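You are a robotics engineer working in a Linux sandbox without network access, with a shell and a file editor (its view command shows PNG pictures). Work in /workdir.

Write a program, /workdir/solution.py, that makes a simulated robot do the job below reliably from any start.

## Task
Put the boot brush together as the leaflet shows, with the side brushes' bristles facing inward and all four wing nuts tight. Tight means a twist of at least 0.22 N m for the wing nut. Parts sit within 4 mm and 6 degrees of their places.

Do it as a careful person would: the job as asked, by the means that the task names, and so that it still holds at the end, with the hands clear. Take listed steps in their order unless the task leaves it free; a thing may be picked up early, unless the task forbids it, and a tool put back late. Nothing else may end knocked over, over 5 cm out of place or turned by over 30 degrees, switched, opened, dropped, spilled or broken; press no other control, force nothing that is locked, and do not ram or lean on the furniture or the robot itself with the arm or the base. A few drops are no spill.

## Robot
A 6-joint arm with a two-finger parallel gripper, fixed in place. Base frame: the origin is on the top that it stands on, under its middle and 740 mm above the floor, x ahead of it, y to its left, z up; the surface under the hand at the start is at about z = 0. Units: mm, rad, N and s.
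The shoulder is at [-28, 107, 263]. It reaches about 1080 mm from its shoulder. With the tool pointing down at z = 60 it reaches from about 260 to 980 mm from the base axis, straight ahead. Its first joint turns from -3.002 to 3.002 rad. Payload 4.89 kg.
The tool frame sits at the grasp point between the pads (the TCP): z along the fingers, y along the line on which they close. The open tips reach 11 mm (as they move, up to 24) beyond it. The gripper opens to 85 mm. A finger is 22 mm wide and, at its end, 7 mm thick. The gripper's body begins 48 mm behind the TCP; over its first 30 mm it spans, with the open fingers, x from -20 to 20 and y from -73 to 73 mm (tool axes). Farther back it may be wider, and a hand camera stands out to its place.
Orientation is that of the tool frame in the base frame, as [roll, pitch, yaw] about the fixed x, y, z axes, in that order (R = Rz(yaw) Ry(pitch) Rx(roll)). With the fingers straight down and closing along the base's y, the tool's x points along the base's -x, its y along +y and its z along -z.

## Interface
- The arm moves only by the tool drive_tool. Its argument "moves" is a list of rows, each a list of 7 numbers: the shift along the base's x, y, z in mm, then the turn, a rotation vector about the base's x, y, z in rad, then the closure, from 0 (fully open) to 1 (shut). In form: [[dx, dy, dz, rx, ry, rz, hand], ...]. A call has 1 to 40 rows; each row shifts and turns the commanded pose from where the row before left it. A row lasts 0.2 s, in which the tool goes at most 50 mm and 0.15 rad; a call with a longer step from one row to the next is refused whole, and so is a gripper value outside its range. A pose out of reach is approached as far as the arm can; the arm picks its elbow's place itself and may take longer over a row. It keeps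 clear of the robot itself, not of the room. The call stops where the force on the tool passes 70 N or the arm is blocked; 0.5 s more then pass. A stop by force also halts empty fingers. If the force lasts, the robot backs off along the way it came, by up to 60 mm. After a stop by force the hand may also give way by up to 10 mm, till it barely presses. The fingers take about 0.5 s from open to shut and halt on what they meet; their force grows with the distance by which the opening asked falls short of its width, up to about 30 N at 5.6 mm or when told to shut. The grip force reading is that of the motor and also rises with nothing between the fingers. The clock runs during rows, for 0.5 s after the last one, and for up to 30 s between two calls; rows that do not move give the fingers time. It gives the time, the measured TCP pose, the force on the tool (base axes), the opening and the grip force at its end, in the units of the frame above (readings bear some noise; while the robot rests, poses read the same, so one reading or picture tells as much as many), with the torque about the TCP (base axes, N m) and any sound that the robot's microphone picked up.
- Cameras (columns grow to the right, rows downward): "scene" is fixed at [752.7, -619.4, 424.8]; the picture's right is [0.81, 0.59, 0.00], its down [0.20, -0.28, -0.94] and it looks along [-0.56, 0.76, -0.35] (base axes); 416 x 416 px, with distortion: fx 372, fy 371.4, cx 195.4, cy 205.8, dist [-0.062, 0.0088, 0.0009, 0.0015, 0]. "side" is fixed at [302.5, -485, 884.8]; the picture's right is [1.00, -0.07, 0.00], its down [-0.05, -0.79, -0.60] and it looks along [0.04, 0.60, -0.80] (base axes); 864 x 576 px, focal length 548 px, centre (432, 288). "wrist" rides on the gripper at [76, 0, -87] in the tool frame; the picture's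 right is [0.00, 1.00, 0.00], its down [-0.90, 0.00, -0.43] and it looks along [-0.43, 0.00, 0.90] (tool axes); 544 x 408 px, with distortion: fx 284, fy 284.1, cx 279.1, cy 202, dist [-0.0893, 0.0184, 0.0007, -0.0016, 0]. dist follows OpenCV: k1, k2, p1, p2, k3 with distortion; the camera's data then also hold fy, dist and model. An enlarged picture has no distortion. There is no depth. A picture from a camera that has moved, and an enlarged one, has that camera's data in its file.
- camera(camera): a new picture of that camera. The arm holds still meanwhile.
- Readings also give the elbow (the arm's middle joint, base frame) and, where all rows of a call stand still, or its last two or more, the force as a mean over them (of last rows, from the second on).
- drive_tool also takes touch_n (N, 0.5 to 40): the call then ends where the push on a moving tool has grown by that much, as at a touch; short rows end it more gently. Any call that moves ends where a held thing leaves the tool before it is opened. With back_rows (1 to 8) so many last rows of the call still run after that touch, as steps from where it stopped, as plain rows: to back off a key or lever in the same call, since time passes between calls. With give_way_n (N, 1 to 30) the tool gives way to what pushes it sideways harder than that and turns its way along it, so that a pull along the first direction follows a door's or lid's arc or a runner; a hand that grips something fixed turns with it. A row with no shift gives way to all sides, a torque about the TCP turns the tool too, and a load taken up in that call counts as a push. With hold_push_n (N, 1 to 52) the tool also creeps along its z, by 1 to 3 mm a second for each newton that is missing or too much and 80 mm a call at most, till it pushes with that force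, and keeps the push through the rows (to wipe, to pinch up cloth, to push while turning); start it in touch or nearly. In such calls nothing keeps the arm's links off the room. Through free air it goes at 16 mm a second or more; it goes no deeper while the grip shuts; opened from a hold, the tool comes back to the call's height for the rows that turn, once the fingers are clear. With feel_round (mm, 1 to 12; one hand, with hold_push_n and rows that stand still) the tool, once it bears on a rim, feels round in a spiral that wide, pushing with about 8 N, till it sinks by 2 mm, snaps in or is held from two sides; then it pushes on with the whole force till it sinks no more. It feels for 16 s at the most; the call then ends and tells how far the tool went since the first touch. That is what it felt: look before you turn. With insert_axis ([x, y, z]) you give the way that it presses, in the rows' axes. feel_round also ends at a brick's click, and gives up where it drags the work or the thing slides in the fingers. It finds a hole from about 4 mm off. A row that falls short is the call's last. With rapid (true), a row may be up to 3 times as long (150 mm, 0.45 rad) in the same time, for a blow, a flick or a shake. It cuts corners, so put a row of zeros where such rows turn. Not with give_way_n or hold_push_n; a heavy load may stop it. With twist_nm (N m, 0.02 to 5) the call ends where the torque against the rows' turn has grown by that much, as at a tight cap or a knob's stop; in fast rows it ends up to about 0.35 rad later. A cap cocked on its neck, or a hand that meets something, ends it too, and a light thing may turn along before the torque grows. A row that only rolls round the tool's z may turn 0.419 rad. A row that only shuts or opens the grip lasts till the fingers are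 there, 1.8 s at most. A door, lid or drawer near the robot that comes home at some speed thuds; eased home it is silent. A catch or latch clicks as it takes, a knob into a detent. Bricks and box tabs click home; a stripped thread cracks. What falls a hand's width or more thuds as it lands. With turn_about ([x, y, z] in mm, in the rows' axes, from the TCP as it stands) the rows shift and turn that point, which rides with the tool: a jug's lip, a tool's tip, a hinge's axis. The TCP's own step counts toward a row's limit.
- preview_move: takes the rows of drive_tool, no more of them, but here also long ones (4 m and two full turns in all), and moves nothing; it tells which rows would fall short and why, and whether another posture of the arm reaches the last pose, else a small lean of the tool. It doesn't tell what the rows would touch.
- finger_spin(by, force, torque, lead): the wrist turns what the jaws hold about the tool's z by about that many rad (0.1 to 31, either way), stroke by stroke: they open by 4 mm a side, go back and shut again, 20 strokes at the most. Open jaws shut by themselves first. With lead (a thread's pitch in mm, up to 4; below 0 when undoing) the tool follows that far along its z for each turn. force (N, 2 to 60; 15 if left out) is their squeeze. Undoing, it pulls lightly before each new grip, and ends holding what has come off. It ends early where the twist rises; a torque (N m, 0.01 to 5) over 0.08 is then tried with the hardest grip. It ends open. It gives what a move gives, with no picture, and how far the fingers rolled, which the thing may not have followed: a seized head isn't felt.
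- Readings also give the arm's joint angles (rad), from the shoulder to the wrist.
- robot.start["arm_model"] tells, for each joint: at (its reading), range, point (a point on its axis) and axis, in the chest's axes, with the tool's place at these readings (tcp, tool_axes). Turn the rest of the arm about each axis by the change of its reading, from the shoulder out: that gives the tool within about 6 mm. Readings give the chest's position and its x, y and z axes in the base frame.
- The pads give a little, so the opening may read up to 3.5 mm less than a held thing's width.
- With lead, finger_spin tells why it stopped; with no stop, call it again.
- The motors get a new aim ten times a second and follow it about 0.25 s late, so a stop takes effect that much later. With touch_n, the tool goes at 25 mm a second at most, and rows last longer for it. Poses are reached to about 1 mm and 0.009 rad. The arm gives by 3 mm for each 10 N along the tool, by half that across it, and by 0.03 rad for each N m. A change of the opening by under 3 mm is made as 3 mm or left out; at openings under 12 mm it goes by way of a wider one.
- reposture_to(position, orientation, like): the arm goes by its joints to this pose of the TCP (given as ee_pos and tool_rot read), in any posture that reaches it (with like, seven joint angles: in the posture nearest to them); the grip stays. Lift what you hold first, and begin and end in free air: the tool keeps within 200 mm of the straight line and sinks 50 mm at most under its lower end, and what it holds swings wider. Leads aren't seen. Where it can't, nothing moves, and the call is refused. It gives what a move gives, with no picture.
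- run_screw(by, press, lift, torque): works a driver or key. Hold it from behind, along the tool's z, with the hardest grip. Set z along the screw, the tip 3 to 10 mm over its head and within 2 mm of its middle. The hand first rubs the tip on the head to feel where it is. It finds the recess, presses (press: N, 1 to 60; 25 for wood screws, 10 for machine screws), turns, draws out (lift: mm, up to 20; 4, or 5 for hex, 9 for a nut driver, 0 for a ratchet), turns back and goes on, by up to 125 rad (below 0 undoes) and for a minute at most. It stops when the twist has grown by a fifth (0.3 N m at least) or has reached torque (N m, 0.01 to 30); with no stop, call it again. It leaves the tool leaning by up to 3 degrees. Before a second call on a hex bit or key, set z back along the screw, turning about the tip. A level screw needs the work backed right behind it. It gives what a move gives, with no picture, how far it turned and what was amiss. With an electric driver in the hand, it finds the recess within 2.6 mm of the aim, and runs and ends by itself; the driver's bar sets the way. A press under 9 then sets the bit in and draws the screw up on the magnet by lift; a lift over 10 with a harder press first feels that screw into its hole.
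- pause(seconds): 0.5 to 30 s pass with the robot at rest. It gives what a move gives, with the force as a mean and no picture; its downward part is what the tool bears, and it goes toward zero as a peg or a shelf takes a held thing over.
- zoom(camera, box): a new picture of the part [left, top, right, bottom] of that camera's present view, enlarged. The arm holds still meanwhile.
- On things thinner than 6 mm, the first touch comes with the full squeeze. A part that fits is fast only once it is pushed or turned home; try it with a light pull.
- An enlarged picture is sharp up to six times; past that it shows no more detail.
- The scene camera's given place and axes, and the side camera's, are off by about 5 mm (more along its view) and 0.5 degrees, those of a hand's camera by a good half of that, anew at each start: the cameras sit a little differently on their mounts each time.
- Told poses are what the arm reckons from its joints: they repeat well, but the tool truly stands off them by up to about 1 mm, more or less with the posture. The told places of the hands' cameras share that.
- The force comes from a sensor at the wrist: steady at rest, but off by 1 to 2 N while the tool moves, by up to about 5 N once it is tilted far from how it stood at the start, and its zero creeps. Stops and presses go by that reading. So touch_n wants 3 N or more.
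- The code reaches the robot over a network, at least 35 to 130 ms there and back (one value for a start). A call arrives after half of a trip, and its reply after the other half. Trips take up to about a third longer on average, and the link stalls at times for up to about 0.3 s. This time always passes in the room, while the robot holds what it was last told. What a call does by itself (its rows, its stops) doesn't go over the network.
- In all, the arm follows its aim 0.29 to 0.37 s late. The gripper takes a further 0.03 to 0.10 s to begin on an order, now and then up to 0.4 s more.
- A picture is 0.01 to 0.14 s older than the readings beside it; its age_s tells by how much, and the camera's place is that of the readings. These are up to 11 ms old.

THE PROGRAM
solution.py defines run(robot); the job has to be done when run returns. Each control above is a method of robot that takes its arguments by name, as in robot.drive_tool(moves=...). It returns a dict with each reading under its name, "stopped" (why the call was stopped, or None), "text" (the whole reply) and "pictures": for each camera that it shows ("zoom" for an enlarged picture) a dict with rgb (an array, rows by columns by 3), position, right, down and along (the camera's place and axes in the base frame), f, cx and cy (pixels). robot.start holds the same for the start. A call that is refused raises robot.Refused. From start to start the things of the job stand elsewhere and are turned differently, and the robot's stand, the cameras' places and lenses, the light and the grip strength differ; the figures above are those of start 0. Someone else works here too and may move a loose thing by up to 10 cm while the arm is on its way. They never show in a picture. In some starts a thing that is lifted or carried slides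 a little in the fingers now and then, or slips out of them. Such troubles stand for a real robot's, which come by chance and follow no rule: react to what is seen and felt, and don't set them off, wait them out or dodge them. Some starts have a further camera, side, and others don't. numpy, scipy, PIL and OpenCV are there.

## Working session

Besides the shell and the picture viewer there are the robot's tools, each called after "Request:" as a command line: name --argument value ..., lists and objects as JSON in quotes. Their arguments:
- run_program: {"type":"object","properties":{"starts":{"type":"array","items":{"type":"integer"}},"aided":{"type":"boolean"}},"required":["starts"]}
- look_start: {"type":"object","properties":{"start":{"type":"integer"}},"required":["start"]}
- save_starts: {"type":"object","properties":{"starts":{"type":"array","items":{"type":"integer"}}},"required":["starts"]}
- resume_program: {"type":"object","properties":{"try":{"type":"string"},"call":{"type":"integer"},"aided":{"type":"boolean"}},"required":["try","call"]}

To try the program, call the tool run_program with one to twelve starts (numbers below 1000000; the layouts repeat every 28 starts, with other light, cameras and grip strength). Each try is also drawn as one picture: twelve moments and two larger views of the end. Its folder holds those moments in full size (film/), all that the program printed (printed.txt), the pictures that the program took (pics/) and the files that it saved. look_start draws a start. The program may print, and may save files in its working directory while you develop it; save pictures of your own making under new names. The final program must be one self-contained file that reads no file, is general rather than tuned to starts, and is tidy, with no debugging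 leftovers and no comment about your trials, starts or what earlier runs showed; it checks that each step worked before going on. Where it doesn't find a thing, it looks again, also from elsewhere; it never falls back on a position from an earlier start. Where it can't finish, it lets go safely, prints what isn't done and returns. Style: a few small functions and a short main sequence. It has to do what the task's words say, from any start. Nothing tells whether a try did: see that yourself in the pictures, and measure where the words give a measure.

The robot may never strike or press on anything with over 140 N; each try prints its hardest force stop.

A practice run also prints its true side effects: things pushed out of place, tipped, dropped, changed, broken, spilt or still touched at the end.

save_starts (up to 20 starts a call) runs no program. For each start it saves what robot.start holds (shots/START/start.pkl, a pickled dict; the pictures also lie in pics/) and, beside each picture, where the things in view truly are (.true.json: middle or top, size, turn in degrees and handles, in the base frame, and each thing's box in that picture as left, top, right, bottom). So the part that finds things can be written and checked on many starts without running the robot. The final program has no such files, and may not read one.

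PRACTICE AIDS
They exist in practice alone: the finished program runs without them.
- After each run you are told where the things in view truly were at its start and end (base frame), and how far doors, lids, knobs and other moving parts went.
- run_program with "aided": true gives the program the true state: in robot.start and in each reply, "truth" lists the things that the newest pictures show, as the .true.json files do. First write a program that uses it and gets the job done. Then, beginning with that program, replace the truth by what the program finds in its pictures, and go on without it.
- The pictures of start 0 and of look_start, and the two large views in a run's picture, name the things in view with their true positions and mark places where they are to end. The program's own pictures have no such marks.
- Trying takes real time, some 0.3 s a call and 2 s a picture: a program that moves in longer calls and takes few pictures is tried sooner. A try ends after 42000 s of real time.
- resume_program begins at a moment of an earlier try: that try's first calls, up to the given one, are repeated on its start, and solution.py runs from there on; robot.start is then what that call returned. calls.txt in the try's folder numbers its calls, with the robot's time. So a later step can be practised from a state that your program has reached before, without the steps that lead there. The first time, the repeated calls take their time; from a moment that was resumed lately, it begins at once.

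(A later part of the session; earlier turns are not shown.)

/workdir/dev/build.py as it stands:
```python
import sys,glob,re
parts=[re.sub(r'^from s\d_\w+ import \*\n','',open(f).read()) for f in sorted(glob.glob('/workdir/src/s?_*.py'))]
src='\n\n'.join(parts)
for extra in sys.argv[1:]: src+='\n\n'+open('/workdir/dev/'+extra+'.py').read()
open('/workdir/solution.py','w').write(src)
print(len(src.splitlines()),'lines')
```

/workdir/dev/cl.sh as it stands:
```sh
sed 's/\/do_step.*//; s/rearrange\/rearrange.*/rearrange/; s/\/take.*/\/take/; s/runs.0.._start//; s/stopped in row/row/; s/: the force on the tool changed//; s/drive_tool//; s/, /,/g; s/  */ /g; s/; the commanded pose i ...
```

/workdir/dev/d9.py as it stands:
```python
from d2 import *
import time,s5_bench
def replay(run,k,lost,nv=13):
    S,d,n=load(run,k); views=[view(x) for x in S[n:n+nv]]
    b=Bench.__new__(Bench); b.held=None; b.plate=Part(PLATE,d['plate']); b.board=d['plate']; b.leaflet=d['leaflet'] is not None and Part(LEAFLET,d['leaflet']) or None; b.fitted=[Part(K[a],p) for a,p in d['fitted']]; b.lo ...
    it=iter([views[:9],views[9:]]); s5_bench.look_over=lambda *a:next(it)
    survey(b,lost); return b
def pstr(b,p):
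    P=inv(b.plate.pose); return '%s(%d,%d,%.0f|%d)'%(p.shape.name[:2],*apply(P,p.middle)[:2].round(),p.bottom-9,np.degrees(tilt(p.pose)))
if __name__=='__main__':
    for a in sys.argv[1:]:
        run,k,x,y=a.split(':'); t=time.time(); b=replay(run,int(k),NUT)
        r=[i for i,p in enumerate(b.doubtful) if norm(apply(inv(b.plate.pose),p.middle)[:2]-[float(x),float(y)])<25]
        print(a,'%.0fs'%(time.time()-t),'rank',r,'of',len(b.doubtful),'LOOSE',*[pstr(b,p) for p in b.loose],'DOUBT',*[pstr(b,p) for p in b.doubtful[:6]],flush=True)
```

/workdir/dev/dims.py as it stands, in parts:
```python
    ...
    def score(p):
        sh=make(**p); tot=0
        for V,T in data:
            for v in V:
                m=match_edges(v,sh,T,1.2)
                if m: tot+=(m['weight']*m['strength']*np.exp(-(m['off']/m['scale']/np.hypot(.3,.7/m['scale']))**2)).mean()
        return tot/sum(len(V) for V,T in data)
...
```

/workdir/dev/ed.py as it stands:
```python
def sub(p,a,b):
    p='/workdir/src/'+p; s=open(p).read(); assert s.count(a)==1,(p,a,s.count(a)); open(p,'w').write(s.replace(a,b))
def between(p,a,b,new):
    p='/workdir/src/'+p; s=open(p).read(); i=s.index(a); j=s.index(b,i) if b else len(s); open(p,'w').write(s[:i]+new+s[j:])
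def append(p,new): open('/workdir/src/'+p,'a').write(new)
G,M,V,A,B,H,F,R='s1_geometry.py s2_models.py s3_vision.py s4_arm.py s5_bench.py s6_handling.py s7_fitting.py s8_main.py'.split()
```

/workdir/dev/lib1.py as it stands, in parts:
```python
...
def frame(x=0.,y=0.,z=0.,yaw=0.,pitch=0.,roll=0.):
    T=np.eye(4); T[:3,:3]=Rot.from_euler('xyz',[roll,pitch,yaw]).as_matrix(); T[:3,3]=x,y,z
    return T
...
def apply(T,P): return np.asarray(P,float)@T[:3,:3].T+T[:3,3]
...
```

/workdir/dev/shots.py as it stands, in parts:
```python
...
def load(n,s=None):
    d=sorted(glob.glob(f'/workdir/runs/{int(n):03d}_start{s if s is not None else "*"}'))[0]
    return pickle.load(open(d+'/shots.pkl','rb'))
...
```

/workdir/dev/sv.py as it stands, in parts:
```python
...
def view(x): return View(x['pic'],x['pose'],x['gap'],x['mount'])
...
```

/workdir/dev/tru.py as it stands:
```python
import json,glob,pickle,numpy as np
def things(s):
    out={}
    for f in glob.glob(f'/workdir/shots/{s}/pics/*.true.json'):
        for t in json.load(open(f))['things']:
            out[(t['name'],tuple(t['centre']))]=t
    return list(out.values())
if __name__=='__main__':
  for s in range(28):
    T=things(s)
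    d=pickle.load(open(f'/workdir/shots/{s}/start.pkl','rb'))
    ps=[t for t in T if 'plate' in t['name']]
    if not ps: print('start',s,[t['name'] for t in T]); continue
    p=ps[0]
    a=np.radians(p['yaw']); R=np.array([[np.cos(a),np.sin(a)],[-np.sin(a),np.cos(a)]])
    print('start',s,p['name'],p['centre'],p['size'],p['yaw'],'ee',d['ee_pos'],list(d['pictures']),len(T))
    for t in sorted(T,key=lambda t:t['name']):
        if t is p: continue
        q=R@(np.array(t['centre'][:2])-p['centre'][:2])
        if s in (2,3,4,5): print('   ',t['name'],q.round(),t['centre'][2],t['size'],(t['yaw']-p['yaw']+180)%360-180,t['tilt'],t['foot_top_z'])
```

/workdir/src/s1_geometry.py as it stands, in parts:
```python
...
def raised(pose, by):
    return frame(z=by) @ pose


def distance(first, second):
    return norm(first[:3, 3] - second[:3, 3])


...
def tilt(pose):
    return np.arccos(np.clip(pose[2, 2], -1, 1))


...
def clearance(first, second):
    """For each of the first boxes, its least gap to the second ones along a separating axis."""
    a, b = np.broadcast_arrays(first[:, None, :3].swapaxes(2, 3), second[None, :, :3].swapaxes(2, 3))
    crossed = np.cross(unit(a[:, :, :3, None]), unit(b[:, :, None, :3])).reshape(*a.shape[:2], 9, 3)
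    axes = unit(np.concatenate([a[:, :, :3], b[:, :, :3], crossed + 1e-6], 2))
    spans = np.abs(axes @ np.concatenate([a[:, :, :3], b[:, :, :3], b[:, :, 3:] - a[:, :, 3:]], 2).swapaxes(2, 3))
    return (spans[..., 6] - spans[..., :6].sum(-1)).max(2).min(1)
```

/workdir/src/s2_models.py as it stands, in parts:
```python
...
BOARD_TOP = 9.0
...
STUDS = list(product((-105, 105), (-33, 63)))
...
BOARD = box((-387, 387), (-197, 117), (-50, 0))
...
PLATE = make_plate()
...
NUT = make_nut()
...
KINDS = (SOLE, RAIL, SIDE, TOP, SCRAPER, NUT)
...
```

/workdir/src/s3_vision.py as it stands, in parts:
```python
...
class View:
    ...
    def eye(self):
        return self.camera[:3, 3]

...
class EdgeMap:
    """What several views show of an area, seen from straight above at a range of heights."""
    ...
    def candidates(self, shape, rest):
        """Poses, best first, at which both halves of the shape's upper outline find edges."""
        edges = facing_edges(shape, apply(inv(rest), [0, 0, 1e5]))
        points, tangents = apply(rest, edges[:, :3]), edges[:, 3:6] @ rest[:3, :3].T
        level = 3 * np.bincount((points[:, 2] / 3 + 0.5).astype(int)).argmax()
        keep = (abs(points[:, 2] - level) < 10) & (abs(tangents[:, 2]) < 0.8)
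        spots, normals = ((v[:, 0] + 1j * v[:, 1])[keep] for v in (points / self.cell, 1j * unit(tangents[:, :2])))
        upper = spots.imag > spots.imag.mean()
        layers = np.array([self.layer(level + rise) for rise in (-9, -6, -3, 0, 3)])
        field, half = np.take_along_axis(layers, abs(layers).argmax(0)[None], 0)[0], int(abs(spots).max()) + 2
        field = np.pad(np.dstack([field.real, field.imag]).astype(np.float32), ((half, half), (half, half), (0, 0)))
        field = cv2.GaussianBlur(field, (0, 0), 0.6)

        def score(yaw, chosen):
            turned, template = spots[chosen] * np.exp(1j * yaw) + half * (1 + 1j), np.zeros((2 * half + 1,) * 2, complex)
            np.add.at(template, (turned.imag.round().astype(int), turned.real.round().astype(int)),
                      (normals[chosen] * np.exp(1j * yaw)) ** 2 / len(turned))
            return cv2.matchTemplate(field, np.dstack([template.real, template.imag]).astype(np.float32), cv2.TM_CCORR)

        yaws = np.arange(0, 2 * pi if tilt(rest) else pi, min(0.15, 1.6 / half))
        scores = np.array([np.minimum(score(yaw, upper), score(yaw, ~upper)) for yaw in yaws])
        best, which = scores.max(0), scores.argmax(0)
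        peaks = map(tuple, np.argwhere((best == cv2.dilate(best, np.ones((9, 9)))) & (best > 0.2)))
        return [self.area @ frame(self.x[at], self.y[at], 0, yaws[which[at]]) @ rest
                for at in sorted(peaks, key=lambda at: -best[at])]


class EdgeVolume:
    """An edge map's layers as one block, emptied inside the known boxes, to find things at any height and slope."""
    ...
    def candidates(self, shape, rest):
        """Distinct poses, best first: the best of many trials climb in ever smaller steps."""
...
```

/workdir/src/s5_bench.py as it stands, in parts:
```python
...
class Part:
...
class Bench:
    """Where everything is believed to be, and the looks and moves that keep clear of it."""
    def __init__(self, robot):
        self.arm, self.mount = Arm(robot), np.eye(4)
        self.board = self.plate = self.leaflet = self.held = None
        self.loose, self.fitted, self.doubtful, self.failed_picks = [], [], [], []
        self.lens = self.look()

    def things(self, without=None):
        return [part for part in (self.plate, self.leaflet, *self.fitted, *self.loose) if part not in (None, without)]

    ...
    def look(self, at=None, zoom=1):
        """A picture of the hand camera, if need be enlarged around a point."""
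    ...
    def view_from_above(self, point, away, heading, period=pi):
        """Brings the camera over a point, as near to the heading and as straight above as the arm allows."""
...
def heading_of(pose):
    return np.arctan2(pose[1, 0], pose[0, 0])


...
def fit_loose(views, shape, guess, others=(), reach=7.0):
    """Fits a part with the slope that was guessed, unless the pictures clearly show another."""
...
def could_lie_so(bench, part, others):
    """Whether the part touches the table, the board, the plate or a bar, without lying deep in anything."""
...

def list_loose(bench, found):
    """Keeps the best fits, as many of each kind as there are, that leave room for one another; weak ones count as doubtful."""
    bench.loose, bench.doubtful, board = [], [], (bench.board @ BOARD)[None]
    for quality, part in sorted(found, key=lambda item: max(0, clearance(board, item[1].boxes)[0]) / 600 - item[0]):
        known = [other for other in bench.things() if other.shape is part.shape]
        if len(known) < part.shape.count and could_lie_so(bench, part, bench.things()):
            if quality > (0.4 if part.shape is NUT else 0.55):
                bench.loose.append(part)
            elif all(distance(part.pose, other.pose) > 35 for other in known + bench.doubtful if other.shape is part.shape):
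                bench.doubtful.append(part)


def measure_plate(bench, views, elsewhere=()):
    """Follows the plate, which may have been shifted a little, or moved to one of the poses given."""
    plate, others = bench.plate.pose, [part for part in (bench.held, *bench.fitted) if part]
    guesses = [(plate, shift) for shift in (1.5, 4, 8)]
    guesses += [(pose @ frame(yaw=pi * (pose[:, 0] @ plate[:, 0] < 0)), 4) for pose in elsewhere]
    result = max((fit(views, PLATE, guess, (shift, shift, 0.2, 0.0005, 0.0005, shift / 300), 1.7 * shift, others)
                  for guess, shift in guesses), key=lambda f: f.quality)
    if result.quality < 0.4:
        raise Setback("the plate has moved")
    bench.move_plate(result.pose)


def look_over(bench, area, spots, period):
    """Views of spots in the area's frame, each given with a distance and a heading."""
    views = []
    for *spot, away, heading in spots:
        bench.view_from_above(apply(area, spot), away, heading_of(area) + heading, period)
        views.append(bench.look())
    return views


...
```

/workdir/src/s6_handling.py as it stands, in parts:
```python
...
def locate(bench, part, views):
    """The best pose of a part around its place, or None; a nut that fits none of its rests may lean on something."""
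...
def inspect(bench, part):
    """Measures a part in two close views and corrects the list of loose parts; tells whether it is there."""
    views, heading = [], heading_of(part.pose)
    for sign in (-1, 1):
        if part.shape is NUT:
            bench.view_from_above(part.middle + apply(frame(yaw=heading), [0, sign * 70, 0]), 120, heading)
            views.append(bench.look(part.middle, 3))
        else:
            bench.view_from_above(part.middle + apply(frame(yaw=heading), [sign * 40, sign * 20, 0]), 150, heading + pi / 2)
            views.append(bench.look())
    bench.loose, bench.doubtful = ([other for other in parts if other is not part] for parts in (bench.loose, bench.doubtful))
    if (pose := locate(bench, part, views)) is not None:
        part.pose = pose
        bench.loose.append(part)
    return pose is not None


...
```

```bash
cd /workdir/dev; cp -r ../src src_v6; python3 - <<'E'
from ed import *
between(B,'def list_loose','def measure_plate','''def list_loose(bench, found):
    """Keeps the best fits, as many of each kind as there are, that leave room for one another; the rest count as doubtful."""
    def merit(item):
        quality, part = item
        missed = sum(distance(part.pose, pose) < 20 for pose in bench.failed_looks)
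        return quality - 0.05 * missed - max(0, clearance((bench.board @ BOARD)[None], part.boxes)[0]) / 600

    bench.loose, bench.doubtful = [], []
    for quality, part in sorted(found, key=merit, reverse=True):
        known = [other for other in bench.things() if other.shape is part.shape]
        if could_lie_so(bench, part, bench.things()):
            if len(known) < part.shape.count and quality > (0.4 if part.shape is NUT else 0.55):
                bench.loose.append(part)
            elif all(distance(part.pose, other.pose) > 35 for other in known + bench.doubtful if other.shape is part.shape):
                bench.doubtful.append(part)


''')
between(B,'def look_over',None,'''def look_over(bench, area, spots, period, zooms=(1,)):
    """Views of spots in the area's frame, each given with a distance and a heading."""
    views = []
    for *spot, away, heading in spots:
        bench.view_from_above(apply(area, spot), away, heading_of(area) + heading, period)
        views += [bench.look(apply(area, spot), zoom) for zoom in zooms]
    return views


def find_resting(bench, edge_map, shape):
    """Fits of parts that rest on the table or the board as they usually do; none if all of the kind are fitted."""
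    if shape.count == sum(part.shape is shape for part in bench.fitted):
        return []
    rests = shape.rests if shape is NUT else shape.rests[:1]
    return [fit_loose(edge_map.views, shape, guess, bench.fitted)
            for rest in rests for guess in edge_map.candidates(shape, rest.pose)[:shape.count + 10]]


def survey(bench, lost=None, seats=()):
    """Looks over the whole table and lists the loose parts; one of the lost kind may lie anyhow, or be on a seat."""
    spots = ((-290, 90), (-290, -70), (-290, -230), (0, -150), (0, 30), (290, 90), (290, -70), (290, -230), (270, -360))
    pairs = look_over(bench, bench.board, [(x, y, 20, 290, pi / 2) for x, y in spots], pi, (1, 2))
    views, enlarged, area, size = pairs[::2], pairs[1::2], bench.board @ frame(0, -100), (960, 720)
    measure_plate(bench, views, EdgeMap(views, bench.plate.pose, (480, 400)).candidates(PLATE, np.eye(4))[:2])
    if lost:
        views += look_over(bench, bench.plate.pose, [(x, 1.5 * y - 8, 90, 160, np.sign(-y) * pi / 2) for x, y in STUDS], 2 * pi)
    edge_map = EdgeMap(views, area, size)
    found = [item for shape in KINDS for item in find_resting(bench, edge_map, shape)]
    found += find_resting(bench, EdgeMap(enlarged, area, size, 1.3), NUT)
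    list_loose(bench, found)
    if lost:
        known = np.concatenate([part.boxes for part in bench.things() if part.shape is not lost or part in bench.fitted])
        volume = EdgeVolume(EdgeMap(views, raised(area, -BOARD_TOP), size, 2.5), known)
        guesses = [raised(bench.plate.pose @ seat, rise) for seat in seats for rise in (0, 6)]
        guesses += [guess for rest in lost.rests for guess in volume.candidates(lost, rest.pose)[:15]]
        list_loose(bench, found + [fit_loose(views, lost, guess, bench.fitted, 4) for guess in guesses])
    return views
''')
sub(B,'self.loose, self.fitted, self.doubtful, self.failed_picks = [], [], [], []','self.loose, self.fitted, self.doubtful, self.failed_looks, self.failed_picks = [], [], [], [], []')
sub(H,'''    if (pose := locate(bench, part, views)) is not None:
        part.pose = pose
        bench.loose.append(part)
    return pose is not None
''','''    if (pose := locate(bench, part, views)) is None:
        bench.failed_looks.append(part.pose)
        return False
    part.pose = pose
    bench.loose.append(part)
    return True
''')
E
cat > d26.py <<'E'
from d9 import *
import resource
for s in sys.argv[1:]:
    S,d,n=load('031_start'+s,0); views=[view(x) for x in S[n:]]; t=time.time()
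    b=Bench.__new__(Bench); b.held=None; b.plate=Part(PLATE,d['plate']); b.board=d['plate']; b.leaflet=None; b.fitted=[]; b.loose=[]; b.doubtful=[]; b.failed_looks=[]
    s5_bench.look_over=lambda *a:views
    survey(b)
    print(s,len(b.loose),'LOOSE',*[pstr(b,p) for p in b.loose if p.shape is NUT],'DOUBT',len(b.doubtful),*[pstr(b,p) for p in b.doubtful[:12]],'%.0fs %d MB'%(time.time()-t,resource.getrusage(0).ru_maxrss/1000),flush=True)
E
(timeout 570 python3 d26.py 210 182 238 > o1.txt &  timeout 570 python3 d26.py 207 214 200 > o2.txt; wait); cat o1.txt o2.txt
```

```text
210 14 LOOSE wi(-235,-111,-1|96) wi(-190,-90,-1|0) wi(-300,-91,-2|0) wi(-393,-84,-1|90) DOUBT 8 to(300,53,-1|0) sp(377,33,-0|9) si(382,26,7|0) wi(-78,160,-3|89) mu(368,27,-3|0) to(-158,22,-1|0) mu(378,-31,-7|14) mu(378,-74,2|0) 85s 525 MB
182 14 LOOSE wi(-236,-111,2|91) wi(-190,-90,-1|0) wi(-300,-90,-2|0) wi(-393,-83,-1|90) DOUBT 7 mu(370,18,7|13) wi(-71,153,-0|74) mu(279,-192,-6|0) wi(59,161,-0|89) mu(-165,25,4|0) wi(-106,15,7|0) wi(106,19,2|0) 85s 633 MB
238 14 LOOSE wi(-235,-111,2|111) wi(-190,-90,-0|0) wi(-300,-90,-1|0) wi(-393,-82,0|90) DOUBT 5 mu(365,18,7|0) to(-29,-178,-6|13) wi(-72,154,-5|73) mu(299,-192,-5|0) wi(127,-151,4|89) 84s 695 MB
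207 14 LOOSE wi(-336,-68,4|91) wi(-190,-90,0|0) wi(-244,-90,-0|0) wi(-336,-214,-8|90) DOUBT 4 to(257,34,-4|0) wi(-71,153,-0|75) sp(353,48,4|0) wi(60,160,-0|90) 85s 529 MB
214 14 LOOSE wi(-334,-73,4|93) wi(-300,-90,1|0) wi(-246,-90,0|0) wi(-191,-90,0|0) DOUBT 7 to(-284,46,-5|0) mu(369,16,7|13) to(312,34,-1|0) wi(124,161,-1|90) wi(81,160,-3|0) wi(-66,155,-1|76) mu(305,25,5|0) 85s 636 MB
200 14 LOOSE wi(-322,-96,1|91) wi(-199,-92,2|91) wi(-245,-90,-0|0) wi(-341,129,-9|90) DOUBT 9 mu(63,121,0|0) mu(119,121,1|0) wi(-72,153,-5|74) to(227,35,2|0) mu(384,-112,-6|0) mu(281,-190,1|0) mu(-165,20,4|0) wi(-106,14,7|0) wi(106,19,1|0) 84s 703 MB
```

```bash
cd /workdir/dev; python3 - <<'E'
from ed import *
sub(V,'''        yaws = np.arange(0, 2 * pi if tilt(rest) else pi, min(0.15, 1.6 / half))
        scores = np.array([np.minimum(score(yaw, upper), score(yaw, ~upper)) for yaw in yaws])
        best, which = scores.max(0), scores.argmax(0)
''','''        best, yaws = np.zeros(self.x.shape, np.float32), np.zeros(self.x.shape)
        for yaw in np.arange(0, 2 * pi if tilt(rest) else pi, min(0.15, 1.6 / half)):
            scores = np.minimum(score(yaw, upper), score(yaw, ~upper))
            yaws[scores > best] = yaw
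            best = np.maximum(best, scores)
''')
sub(V,'''        return [self.area @ frame(self.x[at], self.y[at], 0, yaws[which[at]]) @ rest
                for at in sorted(peaks, key=lambda at: -best[at])]''','''        return [self.area @ frame(self.x[at], self.y[at], 0, yaws[at]) @ rest for at in sorted(peaks, key=lambda at: -best[at])]''')
E
timeout 300 python3 d26.py 182; cat off.py | head -70
```

```text
182 14 LOOSE wi(-236,-111,2|91) wi(-190,-90,-1|0) wi(-300,-90,-2|0) wi(-393,-83,-1|90) DOUBT 7 mu(370,18,7|13) wi(-71,153,-0|74) mu(279,-192,-6|0) wi(59,161,-0|89) mu(-165,25,4|0) wi(-106,15,7|0) wi(106,19,2|0) 81s 252 MB
import sys,time; sys.path.insert(0,'/workdir/src')
from tru import things
src=open('/workdir/solution.py').read()
exec(src[:src.index('import pickle, time as _time')] if 'import pickle, time as _time' in src else src)
np.set_printoptions(suppress=True,precision=1,linewidth=200)
class Fake:
    Refused=RuntimeError
    def __init__(s): s.pose=frame(400,100,300)@DOWN; s.post=1; s.gap=85; s.start=s.reply(); s.flips=0; s.rows=0
    def reply(s): return dict(ee_pos=s.pose[:3,3].tolist(),tool_rot=Rotation.from_matrix(s.pose[:3,:3]).as_euler('xyz').tolist(),finger_gap=s.gap,wrist_torque=[0,0,0],stopped=None,text='',**{'joint angles':[0]*5+[s.post,0]})
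    def drive_tool(s,moves,**k):
        for m in moves:
            assert norm(m[:3])<=50 and norm(m[3:6])<=.419,m
            s.pose=stepped(s.pose,np.array(m[:6])); s.gap=85*(1-m[6]); s.rows+=1
        return s.reply()
    def preview_move(s,moves):
        p=s.pose; ok=True
        for m in moves: p=stepped(p,np.array(m[:6])); ok&=bool(in_reach(p,s.post))
        return dict(text='every row is in reach' if ok else 'no')
    def reposture_to(s,**k): s.post*=-1; s.flips+=1; return s.reply()
Bench.look=lambda s,*a:None
K={k.name:k for k in KINDS}
def bench_for(st,seed=0):
    rng=np.random.default_rng(seed+st); T=things(st); b=Bench(Fake())
    P=[t for t in T if 'plate' in t['name']]
    opts=[(329,230,-45),(395,-70,-90),(345,-70,-90),(470,88,-45),(364,194,-45)]
    if P: x,y,a=*P[0]['centre'][:2],P[0]['yaw']
    else: x,y,a=min(opts,key=lambda o:min(norm(apply(frame(o[0],o[1],0,np.radians(o[2])),[0,-148,0])[:2]-t['centre'][:2]) for t in T if 'sole' in t['name']))
    b.plate=Part(PLATE,frame(x,y,9,np.radians(a))); b.board=b.plate.pose
    L=[t for t in T if 'leaflet' in t['name']]
    b.leaflet=Part(LEAFLET,frame(*L[0]['centre'][:2],0,np.radians(L[0]['yaw'])) if L else b.plate.pose@frame(20,234,-9))
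    for t in T:
        if t['name'] not in K: continue
        sh=K[t['name']]; z=9 if t['centre'][2]>12 else 0
        rest=sh.rests[1+rng.integers(2)] if sh is NUT and t['tilt']>45 else sh.rests[0]
        b.loose.append(Part(sh,frame(*t['centre'][:2],z,np.radians(t['yaw']-90*(sh in (RAIL,SIDE,TOP))))@rest.pose))
    return b
def pstr(b,p):
    P=inv(b.plate.pose); return '%s(%d,%d|%d|%d)'%(p.shape.name[:4],*apply(P,p.middle)[:2].round(),np.degrees(heading_of(P@p.pose)),np.degrees(tilt(p.pose)))
EV=[]
def inspect(b,part):
    h=heading_of(part.pose)
    for sign in (-1,1):
        if part.shape is NUT: b.view_from_above(part.middle+apply(frame(yaw=h),[0,sign*70,0]),120,h)
        else: b.view_from_above(part.middle+apply(frame(yaw=h),[sign*40,sign*20,0]),150,h+pi/2)
    return True
def pick_up(b,part,*a,**k):
    tool=part.pose@part.grasp; b.arm.move(tool); b.arm.grip(part.width); b.held=part; lift(b,tool); SH=(b.arm.aim-way_in(tool,50))[:3,3]; norm(SH)>1 and EV.append('shift %s'%SH); part.before=pstr(b,part); part.lean=tilt(tool@DOWN); part.tool=tool
_sd=set_down
def set_down(b,target):
    part=b.held; _sd(b,target)
    r=max(part.shape.rests,key=lambda r:r.pose[2,:3]@target[2,:3]+(.3 if r is part.shape.rests[0] else 0))
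    part.pose=frame(*target[:2,3],Part(part.shape,target).bottom-2,heading_of(target))@r.pose
    EV.append('%s l%.1f>%s'%(part.before,part.lean,pstr(b,part)))
_fp=freeing_pushes; LAST=[]
def freeing_pushes(*a):
    for x in _fp(*a): LAST[:]=x; yield x
_pc=push_clear
def push_clear(b,part):
    was=pstr(b,part); r=_pc(b,part)
    if r: part.pose=frame(*LAST[1]*LAST[0][:3,0])@part.pose; EV.append('PUSH %s>%s'%(was,pstr(b,part)))
    return r
def job(st,seed=0):
    b=bench_for(st,seed); EV.clear(); t=time.time()
    for step,shape,seats in STEPS:
        try:
            seat=take(b,shape,seats,HUB_GRASPS,-2.38) if shape is NUT else take(b,shape,seats,[g for g in grasps_of(shape,shape.rests[:1],(0,.2,.4,.6)) if shows_hole(shape,g[0])])
            part=b.held
            if part.lean>.25: EV.append('%s lean %.1f'%(part.before,part.lean))
            for aside in sorted((-45,45),key=lambda y:-norm(apply(seat,[0,y,0])[:2]-[0,90])):
                if b.go(b.plate.pose@raised(seat,STUD_TOP+18-seat[2,3])@frame(y=aside)@part.grasp): break
```

```bash
cd /workdir; python3 dev/build.py; awk 'length>130' solution.py | head; cd dev; timeout 400 python3 off.py 14 21 8 | cut -c1-300; cd ..; python3 dev/build.py hook
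```

```text
1414 lines
14 5s flips 2 sole(0,-147|0|0) lean 0.6; sole(-245,-162|0|0) lean 0.6; wing(-235,-111|-109|89) l0.2>wing(-242,-47|145|0); wing(-395,-83|97|89) l0.3>wing(-332,-90|51|89); wing(-325,-95|51|89) l0.1>wing(-323,10|79|0)
21 4s flips 1 wing(-195,-105|87|89) l0.2>wing(-202,-47|124|0)
8 5s flips 1 wing(-174,-60|-5|89) l0.4>wing(-202,8|145|0); wing(-246,-78|-133|89) l0.2>wing(-242,-47|124|0); wing(-352,-68|27|89) l0.2>wing(-322,-47|145|0); wing(-328,-235|124|89) l0.2>wing(-320,-158|169|0)
1489 lines
```

Request:
run_program --starts '[266,245,232,236,228,240,244]'

```text
start 266: the program ran to its end; ended at 1108 s after 617 calls; force stops 0; side effects: none; picture: runs/032_start266/film.png
truly, at the start (base frame, mm): mud scraper bar middle [491.0, -60.0, 29.0], turned -45.0 degrees; sole brush middle [260.0, 90.0, 28.0], turned -45.0 degrees; sole brush middle [76.0, 253.0, 28.0], turned -45.0 degrees; sole brush middle [423.0, -93.0, 28.0], turned -45.0 degrees; spacer rail middle [251.0, 350.0, 24.0], turned -45.0 degrees; side brush middle [203.0, 430.0, 32.0], turned -34.0 degrees; top bar middle [138.0, 463.0, 15.0], turned -45.0 degrees; spacer rail middle [520.0, 81.0, 24.0], turned -45.0 degrees; side brush middle [601.0, 22.0, 32.0], turned -47.0 degrees; top bar middle [633.0, -32.0, 15.0], turned -45.0 degrees; wing nut middle [27.0, 414.0, 8.0], turned 52.0 degrees; wing nut middle [88.0, 343.0, 19.0], turned 45.0 degrees; wing nut middle [119.0, 283.0, 18.0], turned -155.0 degrees; wing nut middle [166.0, 265.0, 19.0], turned 45.0 degrees; boot brush leaflet middle [527.0, 357.0, 133.0], turned -45.0 degrees; boot brush plate middle [364.0, 194.0, 67.0], turned -45.0 degrees
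truly, at the end (base frame, mm): mud scraper bar middle [491.0, -60.0, 29.0], turned -45.0 degrees; sole brush middle [376.0, 204.0, 36.0], turned 135.0 degrees; sole brush middle [409.0, 240.0, 36.0], turned 135.0 degrees; sole brush middle [342.0, 171.0, 36.0], turned 135.0 degrees; spacer rail middle [302.0, 279.0, 46.0], turned -45.0 degrees; side brush middle [203.0, 430.0, 32.0], turned -34.0 degrees; top bar middle [138.0, 463.0, 15.0], turned -45.0 degrees; spacer rail middle [543.0, 38.0, 24.0], turned -50.0 degrees; side brush middle [602.0, 23.0, 32.0], turned -47.0 degrees; top bar middle [633.0, -32.0, 15.0], turned -45.0 degrees; wing nut middle [27.0, 414.0, 8.0], turned 52.0 degrees; wing nut middle [88.0, 343.0, 19.0], turned 45.0 degrees; wing nut middle [121.0, 284.0, 17.0], turned -155.0 degrees; wing nut middle [166.0, 265.0, 19.0], turned 45.0 degrees; boot brush plate middle [365.0, 195.0, 67.0], turned -45.0 degrees; blue work board middle [336.0, 166.0, 5.0], turned -45.0 degrees
Setback: the fingers missed the spacer rail
Setback: the fingers met something beside the spacer rail
Setback: the fingers met something beside the spacer rail
Setback: the fingers met something beside the spacer rail
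Setback: the fingers met something beside the spacer rail
Setback: the fingers met something beside the spacer rail
Setback: the fingers met something beside the spacer rail
Not done; still to be fitted: spacer rail, side brush, side brush, top bar, top bar, wing nut, wing nut, wing nut, wing nut, mud scraper bar.
real 2341 s, cpu 846 s, sim 1108 s, 197 pictures

start 245: the program ran to its end; ended at 1495 s after 1017 calls; force stops 0; side effects: none; picture: runs/032_start245/film.png
truly, at the start (base frame, mm): mud scraper bar middle [456.0, -25.0, 29.0], turned -45.0 degrees; sole brush middle [224.0, 125.0, 28.0], turned -45.0 degrees; sole brush middle [41.0, 288.0, 28.0], turned -45.0 degrees; sole brush middle [375.0, -154.0, 25.0], turned 1.0 degrees; spacer rail middle [216.0, 385.0, 24.0], turned -45.0 degrees; side brush middle [159.0, 442.0, 32.0], turned -45.0 degrees; top bar middle [103.0, 499.0, 15.0], turned -45.0 degrees; spacer rail middle [484.0, 117.0, 24.0], turned -45.0 degrees; side brush middle [541.0, 60.0, 32.0], turned 135.0 degrees; top bar middle [590.0, -12.0, 15.0], turned -40.0 degrees; wing nut middle [14.0, 417.0, 19.0], turned 45.0 degrees; wing nut middle [53.0, 378.0, 19.0], turned 45.0 degrees; wing nut middle [92.0, 339.0, 19.0], turned 45.0 degrees; wing nut middle [117.0, 293.0, 18.0], turned 42.0 degrees
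truly, at the end (base frame, mm): mud scraper bar middle [278.0, 178.0, 37.0], turned 135.0 degrees; sole brush middle [339.0, 241.0, 36.0], turned -45.0 degrees; sole brush middle [373.0, 274.0, 36.0], turned 135.0 degrees; sole brush middle [305.0, 206.0, 36.0], turned -45.0 degrees; spacer rail middle [265.0, 316.0, 46.0], turned -45.0 degrees; side brush middle [275.0, 305.0, 83.0], turned -45.0 degrees; top bar middle [265.0, 315.0, 112.0], turned -45.0 degrees; spacer rail middle [415.0, 167.0, 46.0], turned -45.0 degrees; side brush middle [404.0, 177.0, 83.0], turned 135.0 degrees; top bar middle [414.0, 167.0, 112.0], turned -45.0 degrees; wing nut middle [380.0, 133.0, 128.0], turned -167.0 degrees; wing nut middle [299.0, 349.0, 128.0], turned -137.0 degrees; wing nut middle [231.0, 281.0, 128.0], turned -123.0 degrees; wing nut middle [447.0, 200.0, 128.0], turned 11.0 degrees; boot brush plate middle [329.0, 230.0, 67.0], turned -45.0 degrees; blue work board middle [300.0, 201.0, 5.0], turned -45.0 degrees
Setback: a move ended early (stopped in row 2: the held thing left the tool; the commanded pose is now the measured one)
The boot brush is assembled.
real 3247 s, cpu 317 s, sim 1495 s, 126 pictures

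start 232: the program ran to its end; ended at 1637 s after 1087 calls; force stops 0; side effects: none; picture: runs/032_start232/film.png
truly, at the start (base frame, mm): mud scraper bar middle [456.0, -25.0, 29.0], turned -45.0 degrees; sole brush middle [224.0, 125.0, 28.0], turned -45.0 degrees; sole brush middle [41.0, 288.0, 28.0], turned -45.0 degrees; sole brush middle [386.0, -151.0, 26.0], turned 48.0 degrees; spacer rail middle [216.0, 385.0, 24.0], turned -45.0 degrees; side brush middle [159.0, 442.0, 32.0], turned -45.0 degrees; top bar middle [103.0, 499.0, 15.0], turned -45.0 degrees; spacer rail middle [479.0, 109.0, 24.0], turned 129.0 degrees; side brush middle [597.0, 92.0, 32.0], turned 131.0 degrees; top bar middle [544.0, -15.0, 15.0], turned -150.0 degrees; wing nut middle [32.0, 430.0, 18.0], turned -18.0 degrees; wing nut middle [100.0, 350.0, 18.0], turned -178.0 degrees; wing nut middle [163.0, 310.0, 18.0], turned -51.0 degrees; boot brush leaflet middle [503.0, 395.0, 133.0], turned -45.0 degrees; boot brush plate middle [329.0, 230.0, 67.0], turned -45.0 degrees; blue work board middle [301.0, 202.0, 5.0], turned -45.0 degrees
truly, at the end (base frame, mm): mud scraper bar middle [277.0, 179.0, 37.0], turned 135.0 degrees; sole brush middle [339.0, 241.0, 36.0], turned 135.0 degrees; sole brush middle [373.0, 274.0, 36.0], turned -45.0 degrees; sole brush middle [305.0, 207.0, 36.0], turned -45.0 degrees; spacer rail middle [265.0, 315.0, 46.0], turned -45.0 degrees; side brush middle [275.0, 305.0, 83.0], turned -45.0 degrees; top bar middle [265.0, 316.0, 112.0], turned -45.0 degrees; spacer rail middle [413.0, 166.0, 46.0], turned 135.0 degrees; side brush middle [403.0, 178.0, 83.0], turned 135.0 degrees; top bar middle [415.0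, 167.0, 112.0], turned 135.0 degrees; wing nut middle [379.0, 133.0, 128.0], turned 13.0 degrees; wing nut middle [447.0, 201.0, 128.0], turned -170.0 degrees; wing nut middle [299.0, 349.0, 128.0], turned -4.0 degrees; wing nut middle [231.0, 281.0, 128.0], turned -136.0 degrees; boot brush plate middle [328.0, 230.0, 67.0], turned -45.0 degrees; blue work board middle [301.0, 202.0, 5.0], turned -45.0 degrees
Setback: a move ended early (stopped in row 11: the held thing left the tool; the commanded pose is now the measured one)
The boot brush is assembled.
real 3215 s, cpu 309 s, sim 1637 s, 138 pictures

start 236: the program ran to its end; ended at 2055 s after 1427 calls; force stops 0; side effects: none; picture: runs/032_start236/film.png
truly, at the start (base frame, mm): mud scraper bar middle [456.0, -25.0, 29.0], turned -45.0 degrees; sole brush middle [224.0, 125.0, 28.0], turned -45.0 degrees; sole brush middle [41.0, 288.0, 28.0], turned -45.0 degrees; sole brush middle [337.0, -137.0, 25.0], turned -128.0 degrees; spacer rail middle [216.0, 385.0, 24.0], turned -45.0 degrees; side brush middle [159.0, 442.0, 32.0], turned -45.0 degrees; top bar middle [103.0, 499.0, 15.0], turned -45.0 degrees; spacer rail middle [484.0, 117.0, 24.0], turned -45.0 degrees; side brush middle [541.0, 60.0, 32.0], turned 135.0 degrees; top bar middle [598.0, 4.0, 15.0], turned -45.0 degrees; wing nut middle [-67.0, 323.0, 9.0], turned 24.0 degrees; wing nut middle [26.0, 387.0, 18.0], turned -113.0 degrees; wing nut middle [92.0, 339.0, 19.0], turned 45.0 degrees; wing nut middle [148.0, 288.0, 18.0], turned 17.0 degrees; boot brush leaflet middle [513.0, 379.0, 133.0], turned -46.0 degrees; boot brush plate middle [329.0, 230.0, 67.0], turned -45.0 degrees
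truly, at the end (base frame, mm): mud scraper bar middle [277.0, 178.0, 37.0], turned -45.0 degrees; sole brush middle [339.0, 241.0, 36.0], turned -45.0 degrees; sole brush middle [373.0, 274.0, 36.0], turned 135.0 degrees; sole brush middle [304.0, 207.0, 36.0], turned 135.0 degrees; spacer rail middle [264.0, 315.0, 46.0], turned -45.0 degrees; side brush middle [275.0, 304.0, 83.0], turned -45.0 degrees; top bar middle [265.0, 315.0, 112.0], turned -45.0 degrees; spacer rail middle [413.0, 166.0, 46.0], turned -45.0 degrees; side brush middle [403.0, 177.0, 83.0], turned 134.0 degrees; top bar middle [413.0, 167.0, 112.0], turned -45.0 degrees; wing nut middle [447.0, 200.0, 128.0], turned -1.0 degrees; wing nut middle [379.0, 132.0, 128.0], turned 13.0 degrees; wing nut middle [231.0, 281.0, 128.0], turned -137.0 degrees; wing nut middle [298.0, 349.0, 128.0], turned -137.0 degrees; boot brush plate middle [328.0, 230.0, 67.0], turned -45.0 degrees; blue work board middle [301.0, 202.0, 5.0], turned -45.0 degrees
Setback: the sole brush has moved
Setback: a move ended early (stopped in row 5: the held thing left the tool; the commanded pose is now the measured one)
Setback: a move ended early (stopped in row 2: the held thing left the tool; the commanded pose is now the measured one)
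The boot brush is assembled.
real 3886 s, cpu 609 s, sim 2055 s, 191 pictures

start 228: the program ran to its end; ended at 1716 s after 1131 calls; force stops 0; side effects: none; picture: runs/032_start228/film.png
truly, at the start (base frame, mm): mud scraper bar middle [350.0, -160.0, 20.0], turned 145.0 degrees; sole brush middle [224.0, 125.0, 28.0], turned -45.0 degrees; sole brush middle [41.0, 288.0, 28.0], turned -45.0 degrees; sole brush middle [387.0, -58.0, 28.0], turned -45.0 degrees; spacer rail middle [216.0, 385.0, 24.0], turned -45.0 degrees; side brush middle [159.0, 442.0, 32.0], turned -45.0 degrees; top bar middle [103.0, 499.0, 15.0], turned -45.0 degrees; spacer rail middle [484.0, 117.0, 24.0], turned -45.0 degrees; side brush middle [541.0, 60.0, 32.0], turned 135.0 degrees; top bar middle [591.0, -31.0, 15.0], turned -58.0 degrees; wing nut middle [33.0, 389.0, 18.0], turned -17.0 degrees; wing nut middle [178.0, 562.0, 8.0], turned -29.0 degrees; wing nut middle [92.0, 339.0, 19.0], turned 45.0 degrees; wing nut middle [122.0, 305.0, 18.0], turned -82.0 degrees; boot brush leaflet middle [491.0, 392.0, 133.0], turned -45.0 degrees
truly, at the end (base frame, mm): mud scraper bar middle [277.0, 179.0, 37.0], turned 135.0 degrees; sole brush middle [305.0, 206.0, 36.0], turned -45.0 degrees; sole brush middle [373.0, 274.0, 36.0], turned 134.0 degrees; sole brush middle [339.0, 240.0, 36.0], turned 134.0 degrees; spacer rail middle [265.0, 314.0, 46.0], turned -45.0 degrees; side brush middle [276.0, 304.0, 83.0], turned -45.0 degrees; top bar middle [265.0, 315.0, 112.0], turned -45.0 degrees; spacer rail middle [414.0, 165.0, 46.0], turned -45.0 degrees; side brush middle [403.0, 176.0, 83.0], turned 135.0 degrees; top bar middle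 [414.0, 166.0, 112.0], turned -45.0 degrees; wing nut middle [379.0, 132.0, 128.0], turned 15.0 degrees; wing nut middle [447.0, 200.0, 128.0], turned 13.0 degrees; wing nut middle [231.0, 281.0, 128.0], turned -129.0 degrees; wing nut middle [299.0, 348.0, 128.0], turned 43.0 degrees; boot brush plate middle [328.0, 230.0, 67.0], turned -45.0 degrees; blue work board middle [300.0, 201.0, 5.0], turned -45.0 degrees
Setback: a move ended early (stopped in row 2: the held thing left the tool; the commanded pose is now the measured one)
Setback: a move ended early (stopped in row 2: the held thing left the tool; the commanded pose is now the measured one)
The boot brush is assembled.
real 3536 s, cpu 495 s, sim 1716 s, 157 pictures

start 240: the program ran to its end; ended at 1583 s after 1127 calls; force stops 0; side effects: none; picture: runs/032_start240/film.png
truly, at the start (base frame, mm): mud scraper bar middle [295.0, -179.0, 20.0], turned 97.0 degrees; sole brush middle [224.0, 125.0, 28.0], turned -45.0 degrees; sole brush middle [41.0, 288.0, 28.0], turned -45.0 degrees; sole brush middle [387.0, -58.0, 28.0], turned -45.0 degrees; spacer rail middle [216.0, 385.0, 24.0], turned -45.0 degrees; side brush middle [159.0, 442.0, 32.0], turned -45.0 degrees; top bar middle [103.0, 498.0, 15.0], turned -45.0 degrees; spacer rail middle [484.0, 117.0, 24.0], turned -45.0 degrees; side brush middle [485.0, 4.0, 32.0], turned -64.0 degrees; top bar middle [598.0, 3.0, 15.0], turned -45.0 degrees; wing nut middle [65.0, 363.0, 18.0], turned -117.0 degrees; wing nut middle [92.0, 339.0, 19.0], turned 45.0 degrees; wing nut middle [131.0, 300.0, 19.0], turned 45.0 degrees; boot brush leaflet middle [491.0, 392.0, 133.0], turned -45.0 degrees; boot brush plate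 middle [329.0, 230.0, 67.0], turned -45.0 degrees; blue work board middle [301.0, 201.0, 5.0], turned -45.0 degrees
truly, at the end (base frame, mm): mud scraper bar middle [278.0, 177.0, 37.0], turned -45.0 degrees; sole brush middle [339.0, 240.0, 36.0], turned -45.0 degrees; sole brush middle [373.0, 274.0, 36.0], turned -45.0 degrees; sole brush middle [306.0, 206.0, 36.0], turned 135.0 degrees; spacer rail middle [265.0, 314.0, 46.0], turned -45.0 degrees; side brush middle [276.0, 303.0, 83.0], turned -45.0 degrees; top bar middle [265.0, 314.0, 112.0], turned -45.0 degrees; spacer rail middle [414.0, 166.0, 46.0], turned -45.0 degrees; side brush middle [403.0, 177.0, 83.0], turned 135.0 degrees; top bar middle [414.0, 166.0, 112.0], turned -45.0 degrees; wing nut middle [379.0, 132.0, 128.0], turned -152.0 degrees; wing nut middle [447.0, 200.0, 128.0], turned -171.0 degrees; wing nut middle [299.0, 348.0, 128.0], turned -137.0 degrees; wing nut middle [231.0, 280.0, 128.0], turned 44.0 degrees; boot brush plate middle [329.0, 229.0, 67.0], turned -45.0 degrees; blue work board middle [300.0, 201.0, 5.0], turned -45.0 degrees
Setback: the fingers met something beside the spacer rail
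The boot brush is assembled.
real 3287 s, cpu 349 s, sim 1583 s, 132 pictures

start 244: the program ran to its end; ended at 1495 s after 1098 calls; force stops 0; side effects: none; picture: runs/032_start244/film.png
truly, at the start (base frame, mm): mud scraper bar middle [347.0, -173.0, 20.0], turned -75.0 degrees; sole brush middle [224.0, 125.0, 28.0], turned -45.0 degrees; sole brush middle [41.0, 288.0, 28.0], turned -45.0 degrees; sole brush middle [421.0, -73.0, 28.0], turned 127.0 degrees; spacer rail middle [216.0, 385.0, 24.0], turned -45.0 degrees; side brush middle [159.0, 442.0, 32.0], turned -45.0 degrees; top bar middle [103.0, 499.0, 15.0], turned -45.0 degrees; spacer rail middle [478.0, 124.0, 24.0], turned 147.0 degrees; side brush middle [541.0, 60.0, 32.0], turned 135.0 degrees; top bar middle [598.0, 4.0, 15.0], turned -45.0 degrees; wing nut middle [-50.0, 283.0, 9.0], turned -66.0 degrees; wing nut middle [14.0, 432.0, 18.0], turned -151.0 degrees; wing nut middle [92.0, 339.0, 19.0], turned 45.0 degrees; wing nut middle [131.0, 301.0, 19.0], turned 45.0 degrees; boot brush plate middle [329.0, 230.0, 67.0], turned -45.0 degrees; boot brush leaflet middle [491.0, 392.0, 133.0], turned -45.0 degrees
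truly, at the end (base frame, mm): mud scraper bar middle [277.0, 178.0, 37.0], turned -45.0 degrees; sole brush middle [339.0, 240.0, 36.0], turned -45.0 degrees; sole brush middle [373.0, 274.0, 36.0], turned -45.0 degrees; sole brush middle [305.0, 205.0, 36.0], turned -45.0 degrees; spacer rail middle [265.0, 314.0, 46.0], turned -45.0 degrees; side brush middle [275.0, 303.0, 83.0], turned -45.0 degrees; top bar middle [265.0, 314.0, 112.0], turned -45.0 degrees; spacer rail middle [414.0, 166.0, 46.0], turned 135.0 degrees; side brush middle [402.0, 176.0, 83.0], turned 135.0 degrees; top bar middle [414.0, 165.0, 112.0], turned -45.0 degrees; wing nut middle [379.0, 132.0, 128.0], turned -171.0 degrees; wing nut middle [447.0, 199.0, 128.0], turned -166.0 degrees; wing nut middle [299.0, 348.0, 128.0], turned -133.0 degrees; wing nut middle [231.0, 280.0, 128.0], turned 44.0 degrees; boot brush plate middle [329.0, 229.0, 67.0], turned -45.0 degrees; blue work board middle [300.0, 201.0, 5.0], turned -45.0 degrees
Setback: a move ended early (stopped in row 10: the held thing left the tool; the commanded pose is now the measured one)
The boot brush is assembled.
real 2897 s, cpu 238 s, sim 1495 s, 129 pictures
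```

```bash
cd /workdir; awk '$1>200' runs/032_start266/log.txt | grep -vE "fit plate|free_hand" | sh dev/cl.sh 200 | head -70; echo; grep -B6 -A3 "met something" runs/032_start240/log.txt | sh dev/cl.sh 200;  grep -A3 "SURVEY" runs/032_start240/log.txt | tail -4 | sh dev/cl.sh 200
```

```text
 201.4 #121 {t: 15} -> [407.0,241.3,86.4] F [-0.3,-1.2,-2.3] M [0.18,0.06,-0.08] gap 35.1 let_go/fit_bar
 202.4 fit sole brush [33] q 0.73 d [ 0.1 0.77 0.4 -0.05 0.1 -0.21] [confirm,fit_bar]
 202.4 FITTED sole brush call 123 real 577
 209.0 INSPECT sole(245,-162,-0.5|-179|0) shots 34
 222.4 fit sole brush [36] q 0.72 d [ 0.08 -0.33 -0. -0. 0. 0.07] [pick_up,take]
 227.5 #136 {t: 5} -> [444.8,-115.5,47.7] F [-0.2,-0.1,0.3] M [0.0,-0.02,0.0] gap 46.0 pick_up/take
 243.4 fit sole brush [37] q 0.82 d [ 0.23 -0.22 0.12 -0.02 -0.23 -0.06] [measure_hold,line_up]
 243.4 fit sole brush [37] q 0.83 d [ 0.25 -0.4 0.34 -0.13 -0.27 -0.13] [measure_hold,line_up]
 252.1 #154 {t: 12} -> [319.8,191.8,159.0] F [0.1,-0.2,-0.8] M [0.05,0.04,0.01] gap 30.0 slide_on/fit_bar
 258.6 #155 {t: 10} -> row 30 [319.9,192.8,56.5] F [-0.9,0.1,3.4] M [-0.12,-0.15,-0.01] gap 30.0 slide_on/fit_bar
 263.2 #157 {t: 15} -> [320.0,192.6,81.7] F [-0.1,0.0,-0.1] M [0.01,-0.02,-0.01] gap 35.1 let_go/fit_bar
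 264.2 fit sole brush [38] q 0.68 d [ 0.11 0.17 0.71 -0. -0.04 -0.01] [confirm,fit_bar]
 264.2 FITTED sole brush call 159 real 659
 273.3 INSPECT spac(-190,30,-0.4|90|0) shots 39
 281.5 fit spacer rail [41] q 0.91 d [-0.46 0.36 -0. -0. 0.02 0.02] [pick_up,take]
 287.6 #173 {t: 5} -> [250.6,349.2,57.8] F [-0.4,-0.4,0.4] M [0.05,-0.06,0.0] gap 44.1 pick_up/take
 299.6 fit spacer rail [42] q 0.88 d [ 0.34 -0.64 0.24 -0.01 0.2 -0.05] [measure_hold,line_up]
 299.6 fit spacer rail [42] q 0.88 d [ 0.22 -0.65 0.4 0. 0.35 -0.04] [measure_hold,line_up]
 311.3 #195 {t: 12} -> [300.4,278.3,167.1] F [-0.2,-0.2,-0.3] M [0.03,-0.04,0.0] gap 27.9 slide_on/fit_bar
 317.0 #196 {t: 10} -> row 25 [301.2,278.8,80.6] F [0.3,0.1,0.5] M [0.02,-0.05,0.01] gap 27.9 slide_on/fit_bar
 321.2 #198 {t: 15} -> [300.6,278.2,105.6] F [-0.3,-0.2,-0.3] M [0.02,-0.06,-0.01] gap 33.2 let_go/fit_bar
 322.2 fit spacer rail [43] q 0.65 d [ 0.02 -0.22 0.16 0.04 0.15 0.18] [confirm,fit_bar]
 322.2 FITTED spacer rail call 200 real 733
 328.5 INSPECT spac(190,30,-0.7|90|0) shots 44
 336.7 fit spacer rail [46] q 0.90 d [ 0.17 -0.05 0. 0. 0.01 0.02] [pick_up,take]
 341.8 #213 {t: 5} -> [519.9,80.3,56.5] F [0.1,-0.3,0.6] M [0.04,0.01,0.0] gap 44.1 pick_up/take
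 352.1 SETBACK the fingers missed the spacer rail pick_up/take
 418.2 SURVEY shots 47 cpu 119 spac(237,15,-0.3|-95|0)
 454.1 INSPECT spac(236,16,-0.4|84|0) shots 69
 464.1 fit spacer rail [71] q 0.91 d [ 0.13 -0.08 0. 0. 0. 0.04] [pick_up,take]
 469.9 #287 {t: 5} -> row 15 [505.1,4.4,63.7] F [-0.5,-1.8,-0.1] M [0.15,-0.07,0.08] gap 34.0 pick_up/take
 469.9 SETBACK the fingers met something beside the spacer rail pick_up/take
 538.5 SURVEY shots 72 cpu 116 spac(237,15,-0.7|-95|0)
 574.3 INSPECT spac(236,15,-0.3|84|0) shots 94
 583.5 fit spacer rail [96] q 0.90 d [ 0.2 0.35 -0. -0. 0. 0.07] [pick_up,take]
 590.3 #353 {t: 5} -> row 16 [504.7,6.3,63.6] F [-0.6,-1.4,-0.4] M [0.17,-0.11,0.07] gap 38.8 pick_up/take
 590.3 SETBACK the fingers met something beside the spacer rail pick_up/take
 658.8 SURVEY shots 97 cpu 111 spac(237,15,-0.2|84|0)
 699.4 INSPECT spac(237,16,-1.1|84|0) shots 119
 712.9 fit spacer rail [121] q 0.94 d [ 0.61 0.28 0. 0. -0.01 0.04] [pick_up,rearrange]
 717.6 #418 {t: 5} -> row 10 [505.9,5.3,64.0] F [-0.7,-2.3,0.5] M [0.2,-0.05,0.11] gap 34.0 pick_up/rearrange
 717.6 SETBACK the fingers met something beside the spacer rail pick_up/rearrange
 783.5 SURVEY shots 122 cpu 111 spac(237,15,-0.1|84|0)
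 824.1 INSPECT spac(237,16,-1.0|84|0) shots 144
 841.4 fit spacer rail [146] q 0.90 d [ 0.37 0.49 0. -0. -0. -0.07] [pick_up,rearrange]
 846.1 #484 {t: 5} -> row 10 [505.1,7.4,63.4] F [-0.6,-1.5,-0.3] M [0.14,-0.12,0.08] gap 38.8 pick_up/rearrange
 846.1 SETBACK the fingers met something beside the spacer rail pick_up/rearrange
 914.5 SURVEY shots 147 cpu 110 spac(237,15,-0.3|84|0)
 955.1 INSPECT spac(237,16,-0.5|84|0) shots 169
 967.1 fit spacer rail [171] q 0.92 d [-0.1 0.14 -0. -0. 0.02 0.01] [pick_up,rearrange]
 972.8 #549 {t: 5} -> row 15 [505.4,5.8,62.9] F [0.0,-1.4,-0.5] M [0.14,-0.05,0.09] gap 38.0 pick_up/rearrange
 972.8 SETBACK the fingers met something beside the spacer rail pick_up/rearrange
1038.7 SURVEY shots 172 cpu 114 spac(237,15,-0.3|84|0)
1079.4 INSPECT spac(237,16,-0.7|84|0) shots 194
1092.2 fit spacer rail [196] q 0.94 d [-0.36 0.46 -0. -0. 0.01 -0.03] [pick_up,rearrange]
1096.8 #614 {t: 5} -> row 10 [505.9,6.6,62.6] F [0.4,-2.6,-1.1] M [0.24,-0.09,0.25] gap 38.0 pick_up/rearrange
1096.8 SETBACK the fingers met something beside the spacer rail pick_up/rearrange

 265.8 #165 {t: 15} -> [284.4,227.7,82.2] F [0.4,-0.2,-0.8] M [0.03,0.05,0.0] gap 35.2 let_go/fit_bar
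 266.7 fit sole brush [38] q 0.56 d [ 0.33 0.27 0. -0.01 0.39 0.06] [confirm,fit_bar]
 266.7 FITTED sole brush call 167 real 678
 275.3 INSPECT spac(-190,30,-0.9|89|0) shots 39
 283.1 fit spacer rail [41] q 0.89 d [-0.14 0.2 0. -0. 0. -0.08] [pick_up,take]
 288.0 #180 {t: 5} -> row 16 [215.8,385.8,60.8] F [-0.1,-0.2,1.2] M [0.04,-0.04,0.04] gap 44.0 pick_up/take
 288.0 SETBACK the fingers met something beside the spacer rail pick_up/take
 293.2 #182 {t: 20} -> [215.8,385.6,110.4] F [-0.1,0.1,-0.6] M [-0.01,-0.01,0.0] gap 49.3 free_hand
 298.5 #183 {t: 20} -> [215.8,385.6,190.2] F [-0.2,0.0,-0.7] M [0.0,-0.02,0.0] gap 49.3 free_hand
 302.8 #192 preview would fall short: row 6,7 (row 6: the arm would meet the robots body; short by 24.0 mm and 0.017 rad; no clear posture reaches the last pose from he
 369.2 SURVEY shots 42 cpu 123 spac(190,30,-0.6|89|0) spac(-162,19,-1.0|95|0)
 409.8 INSPECT spac(-162,19,-0.2|95|0) shots 64
 418.3 fit spacer rail [66] q 0.89 d [-0.51 0. -0. 0. 0. 0.04] [pick_up,take]
 424.1 #330 {t: 5} -> [228.0,356.8,55.3] F [-0.4,-0.3,0.1] M [0.04,-0.04,0.01] gap 44.0 pick_up/take
```

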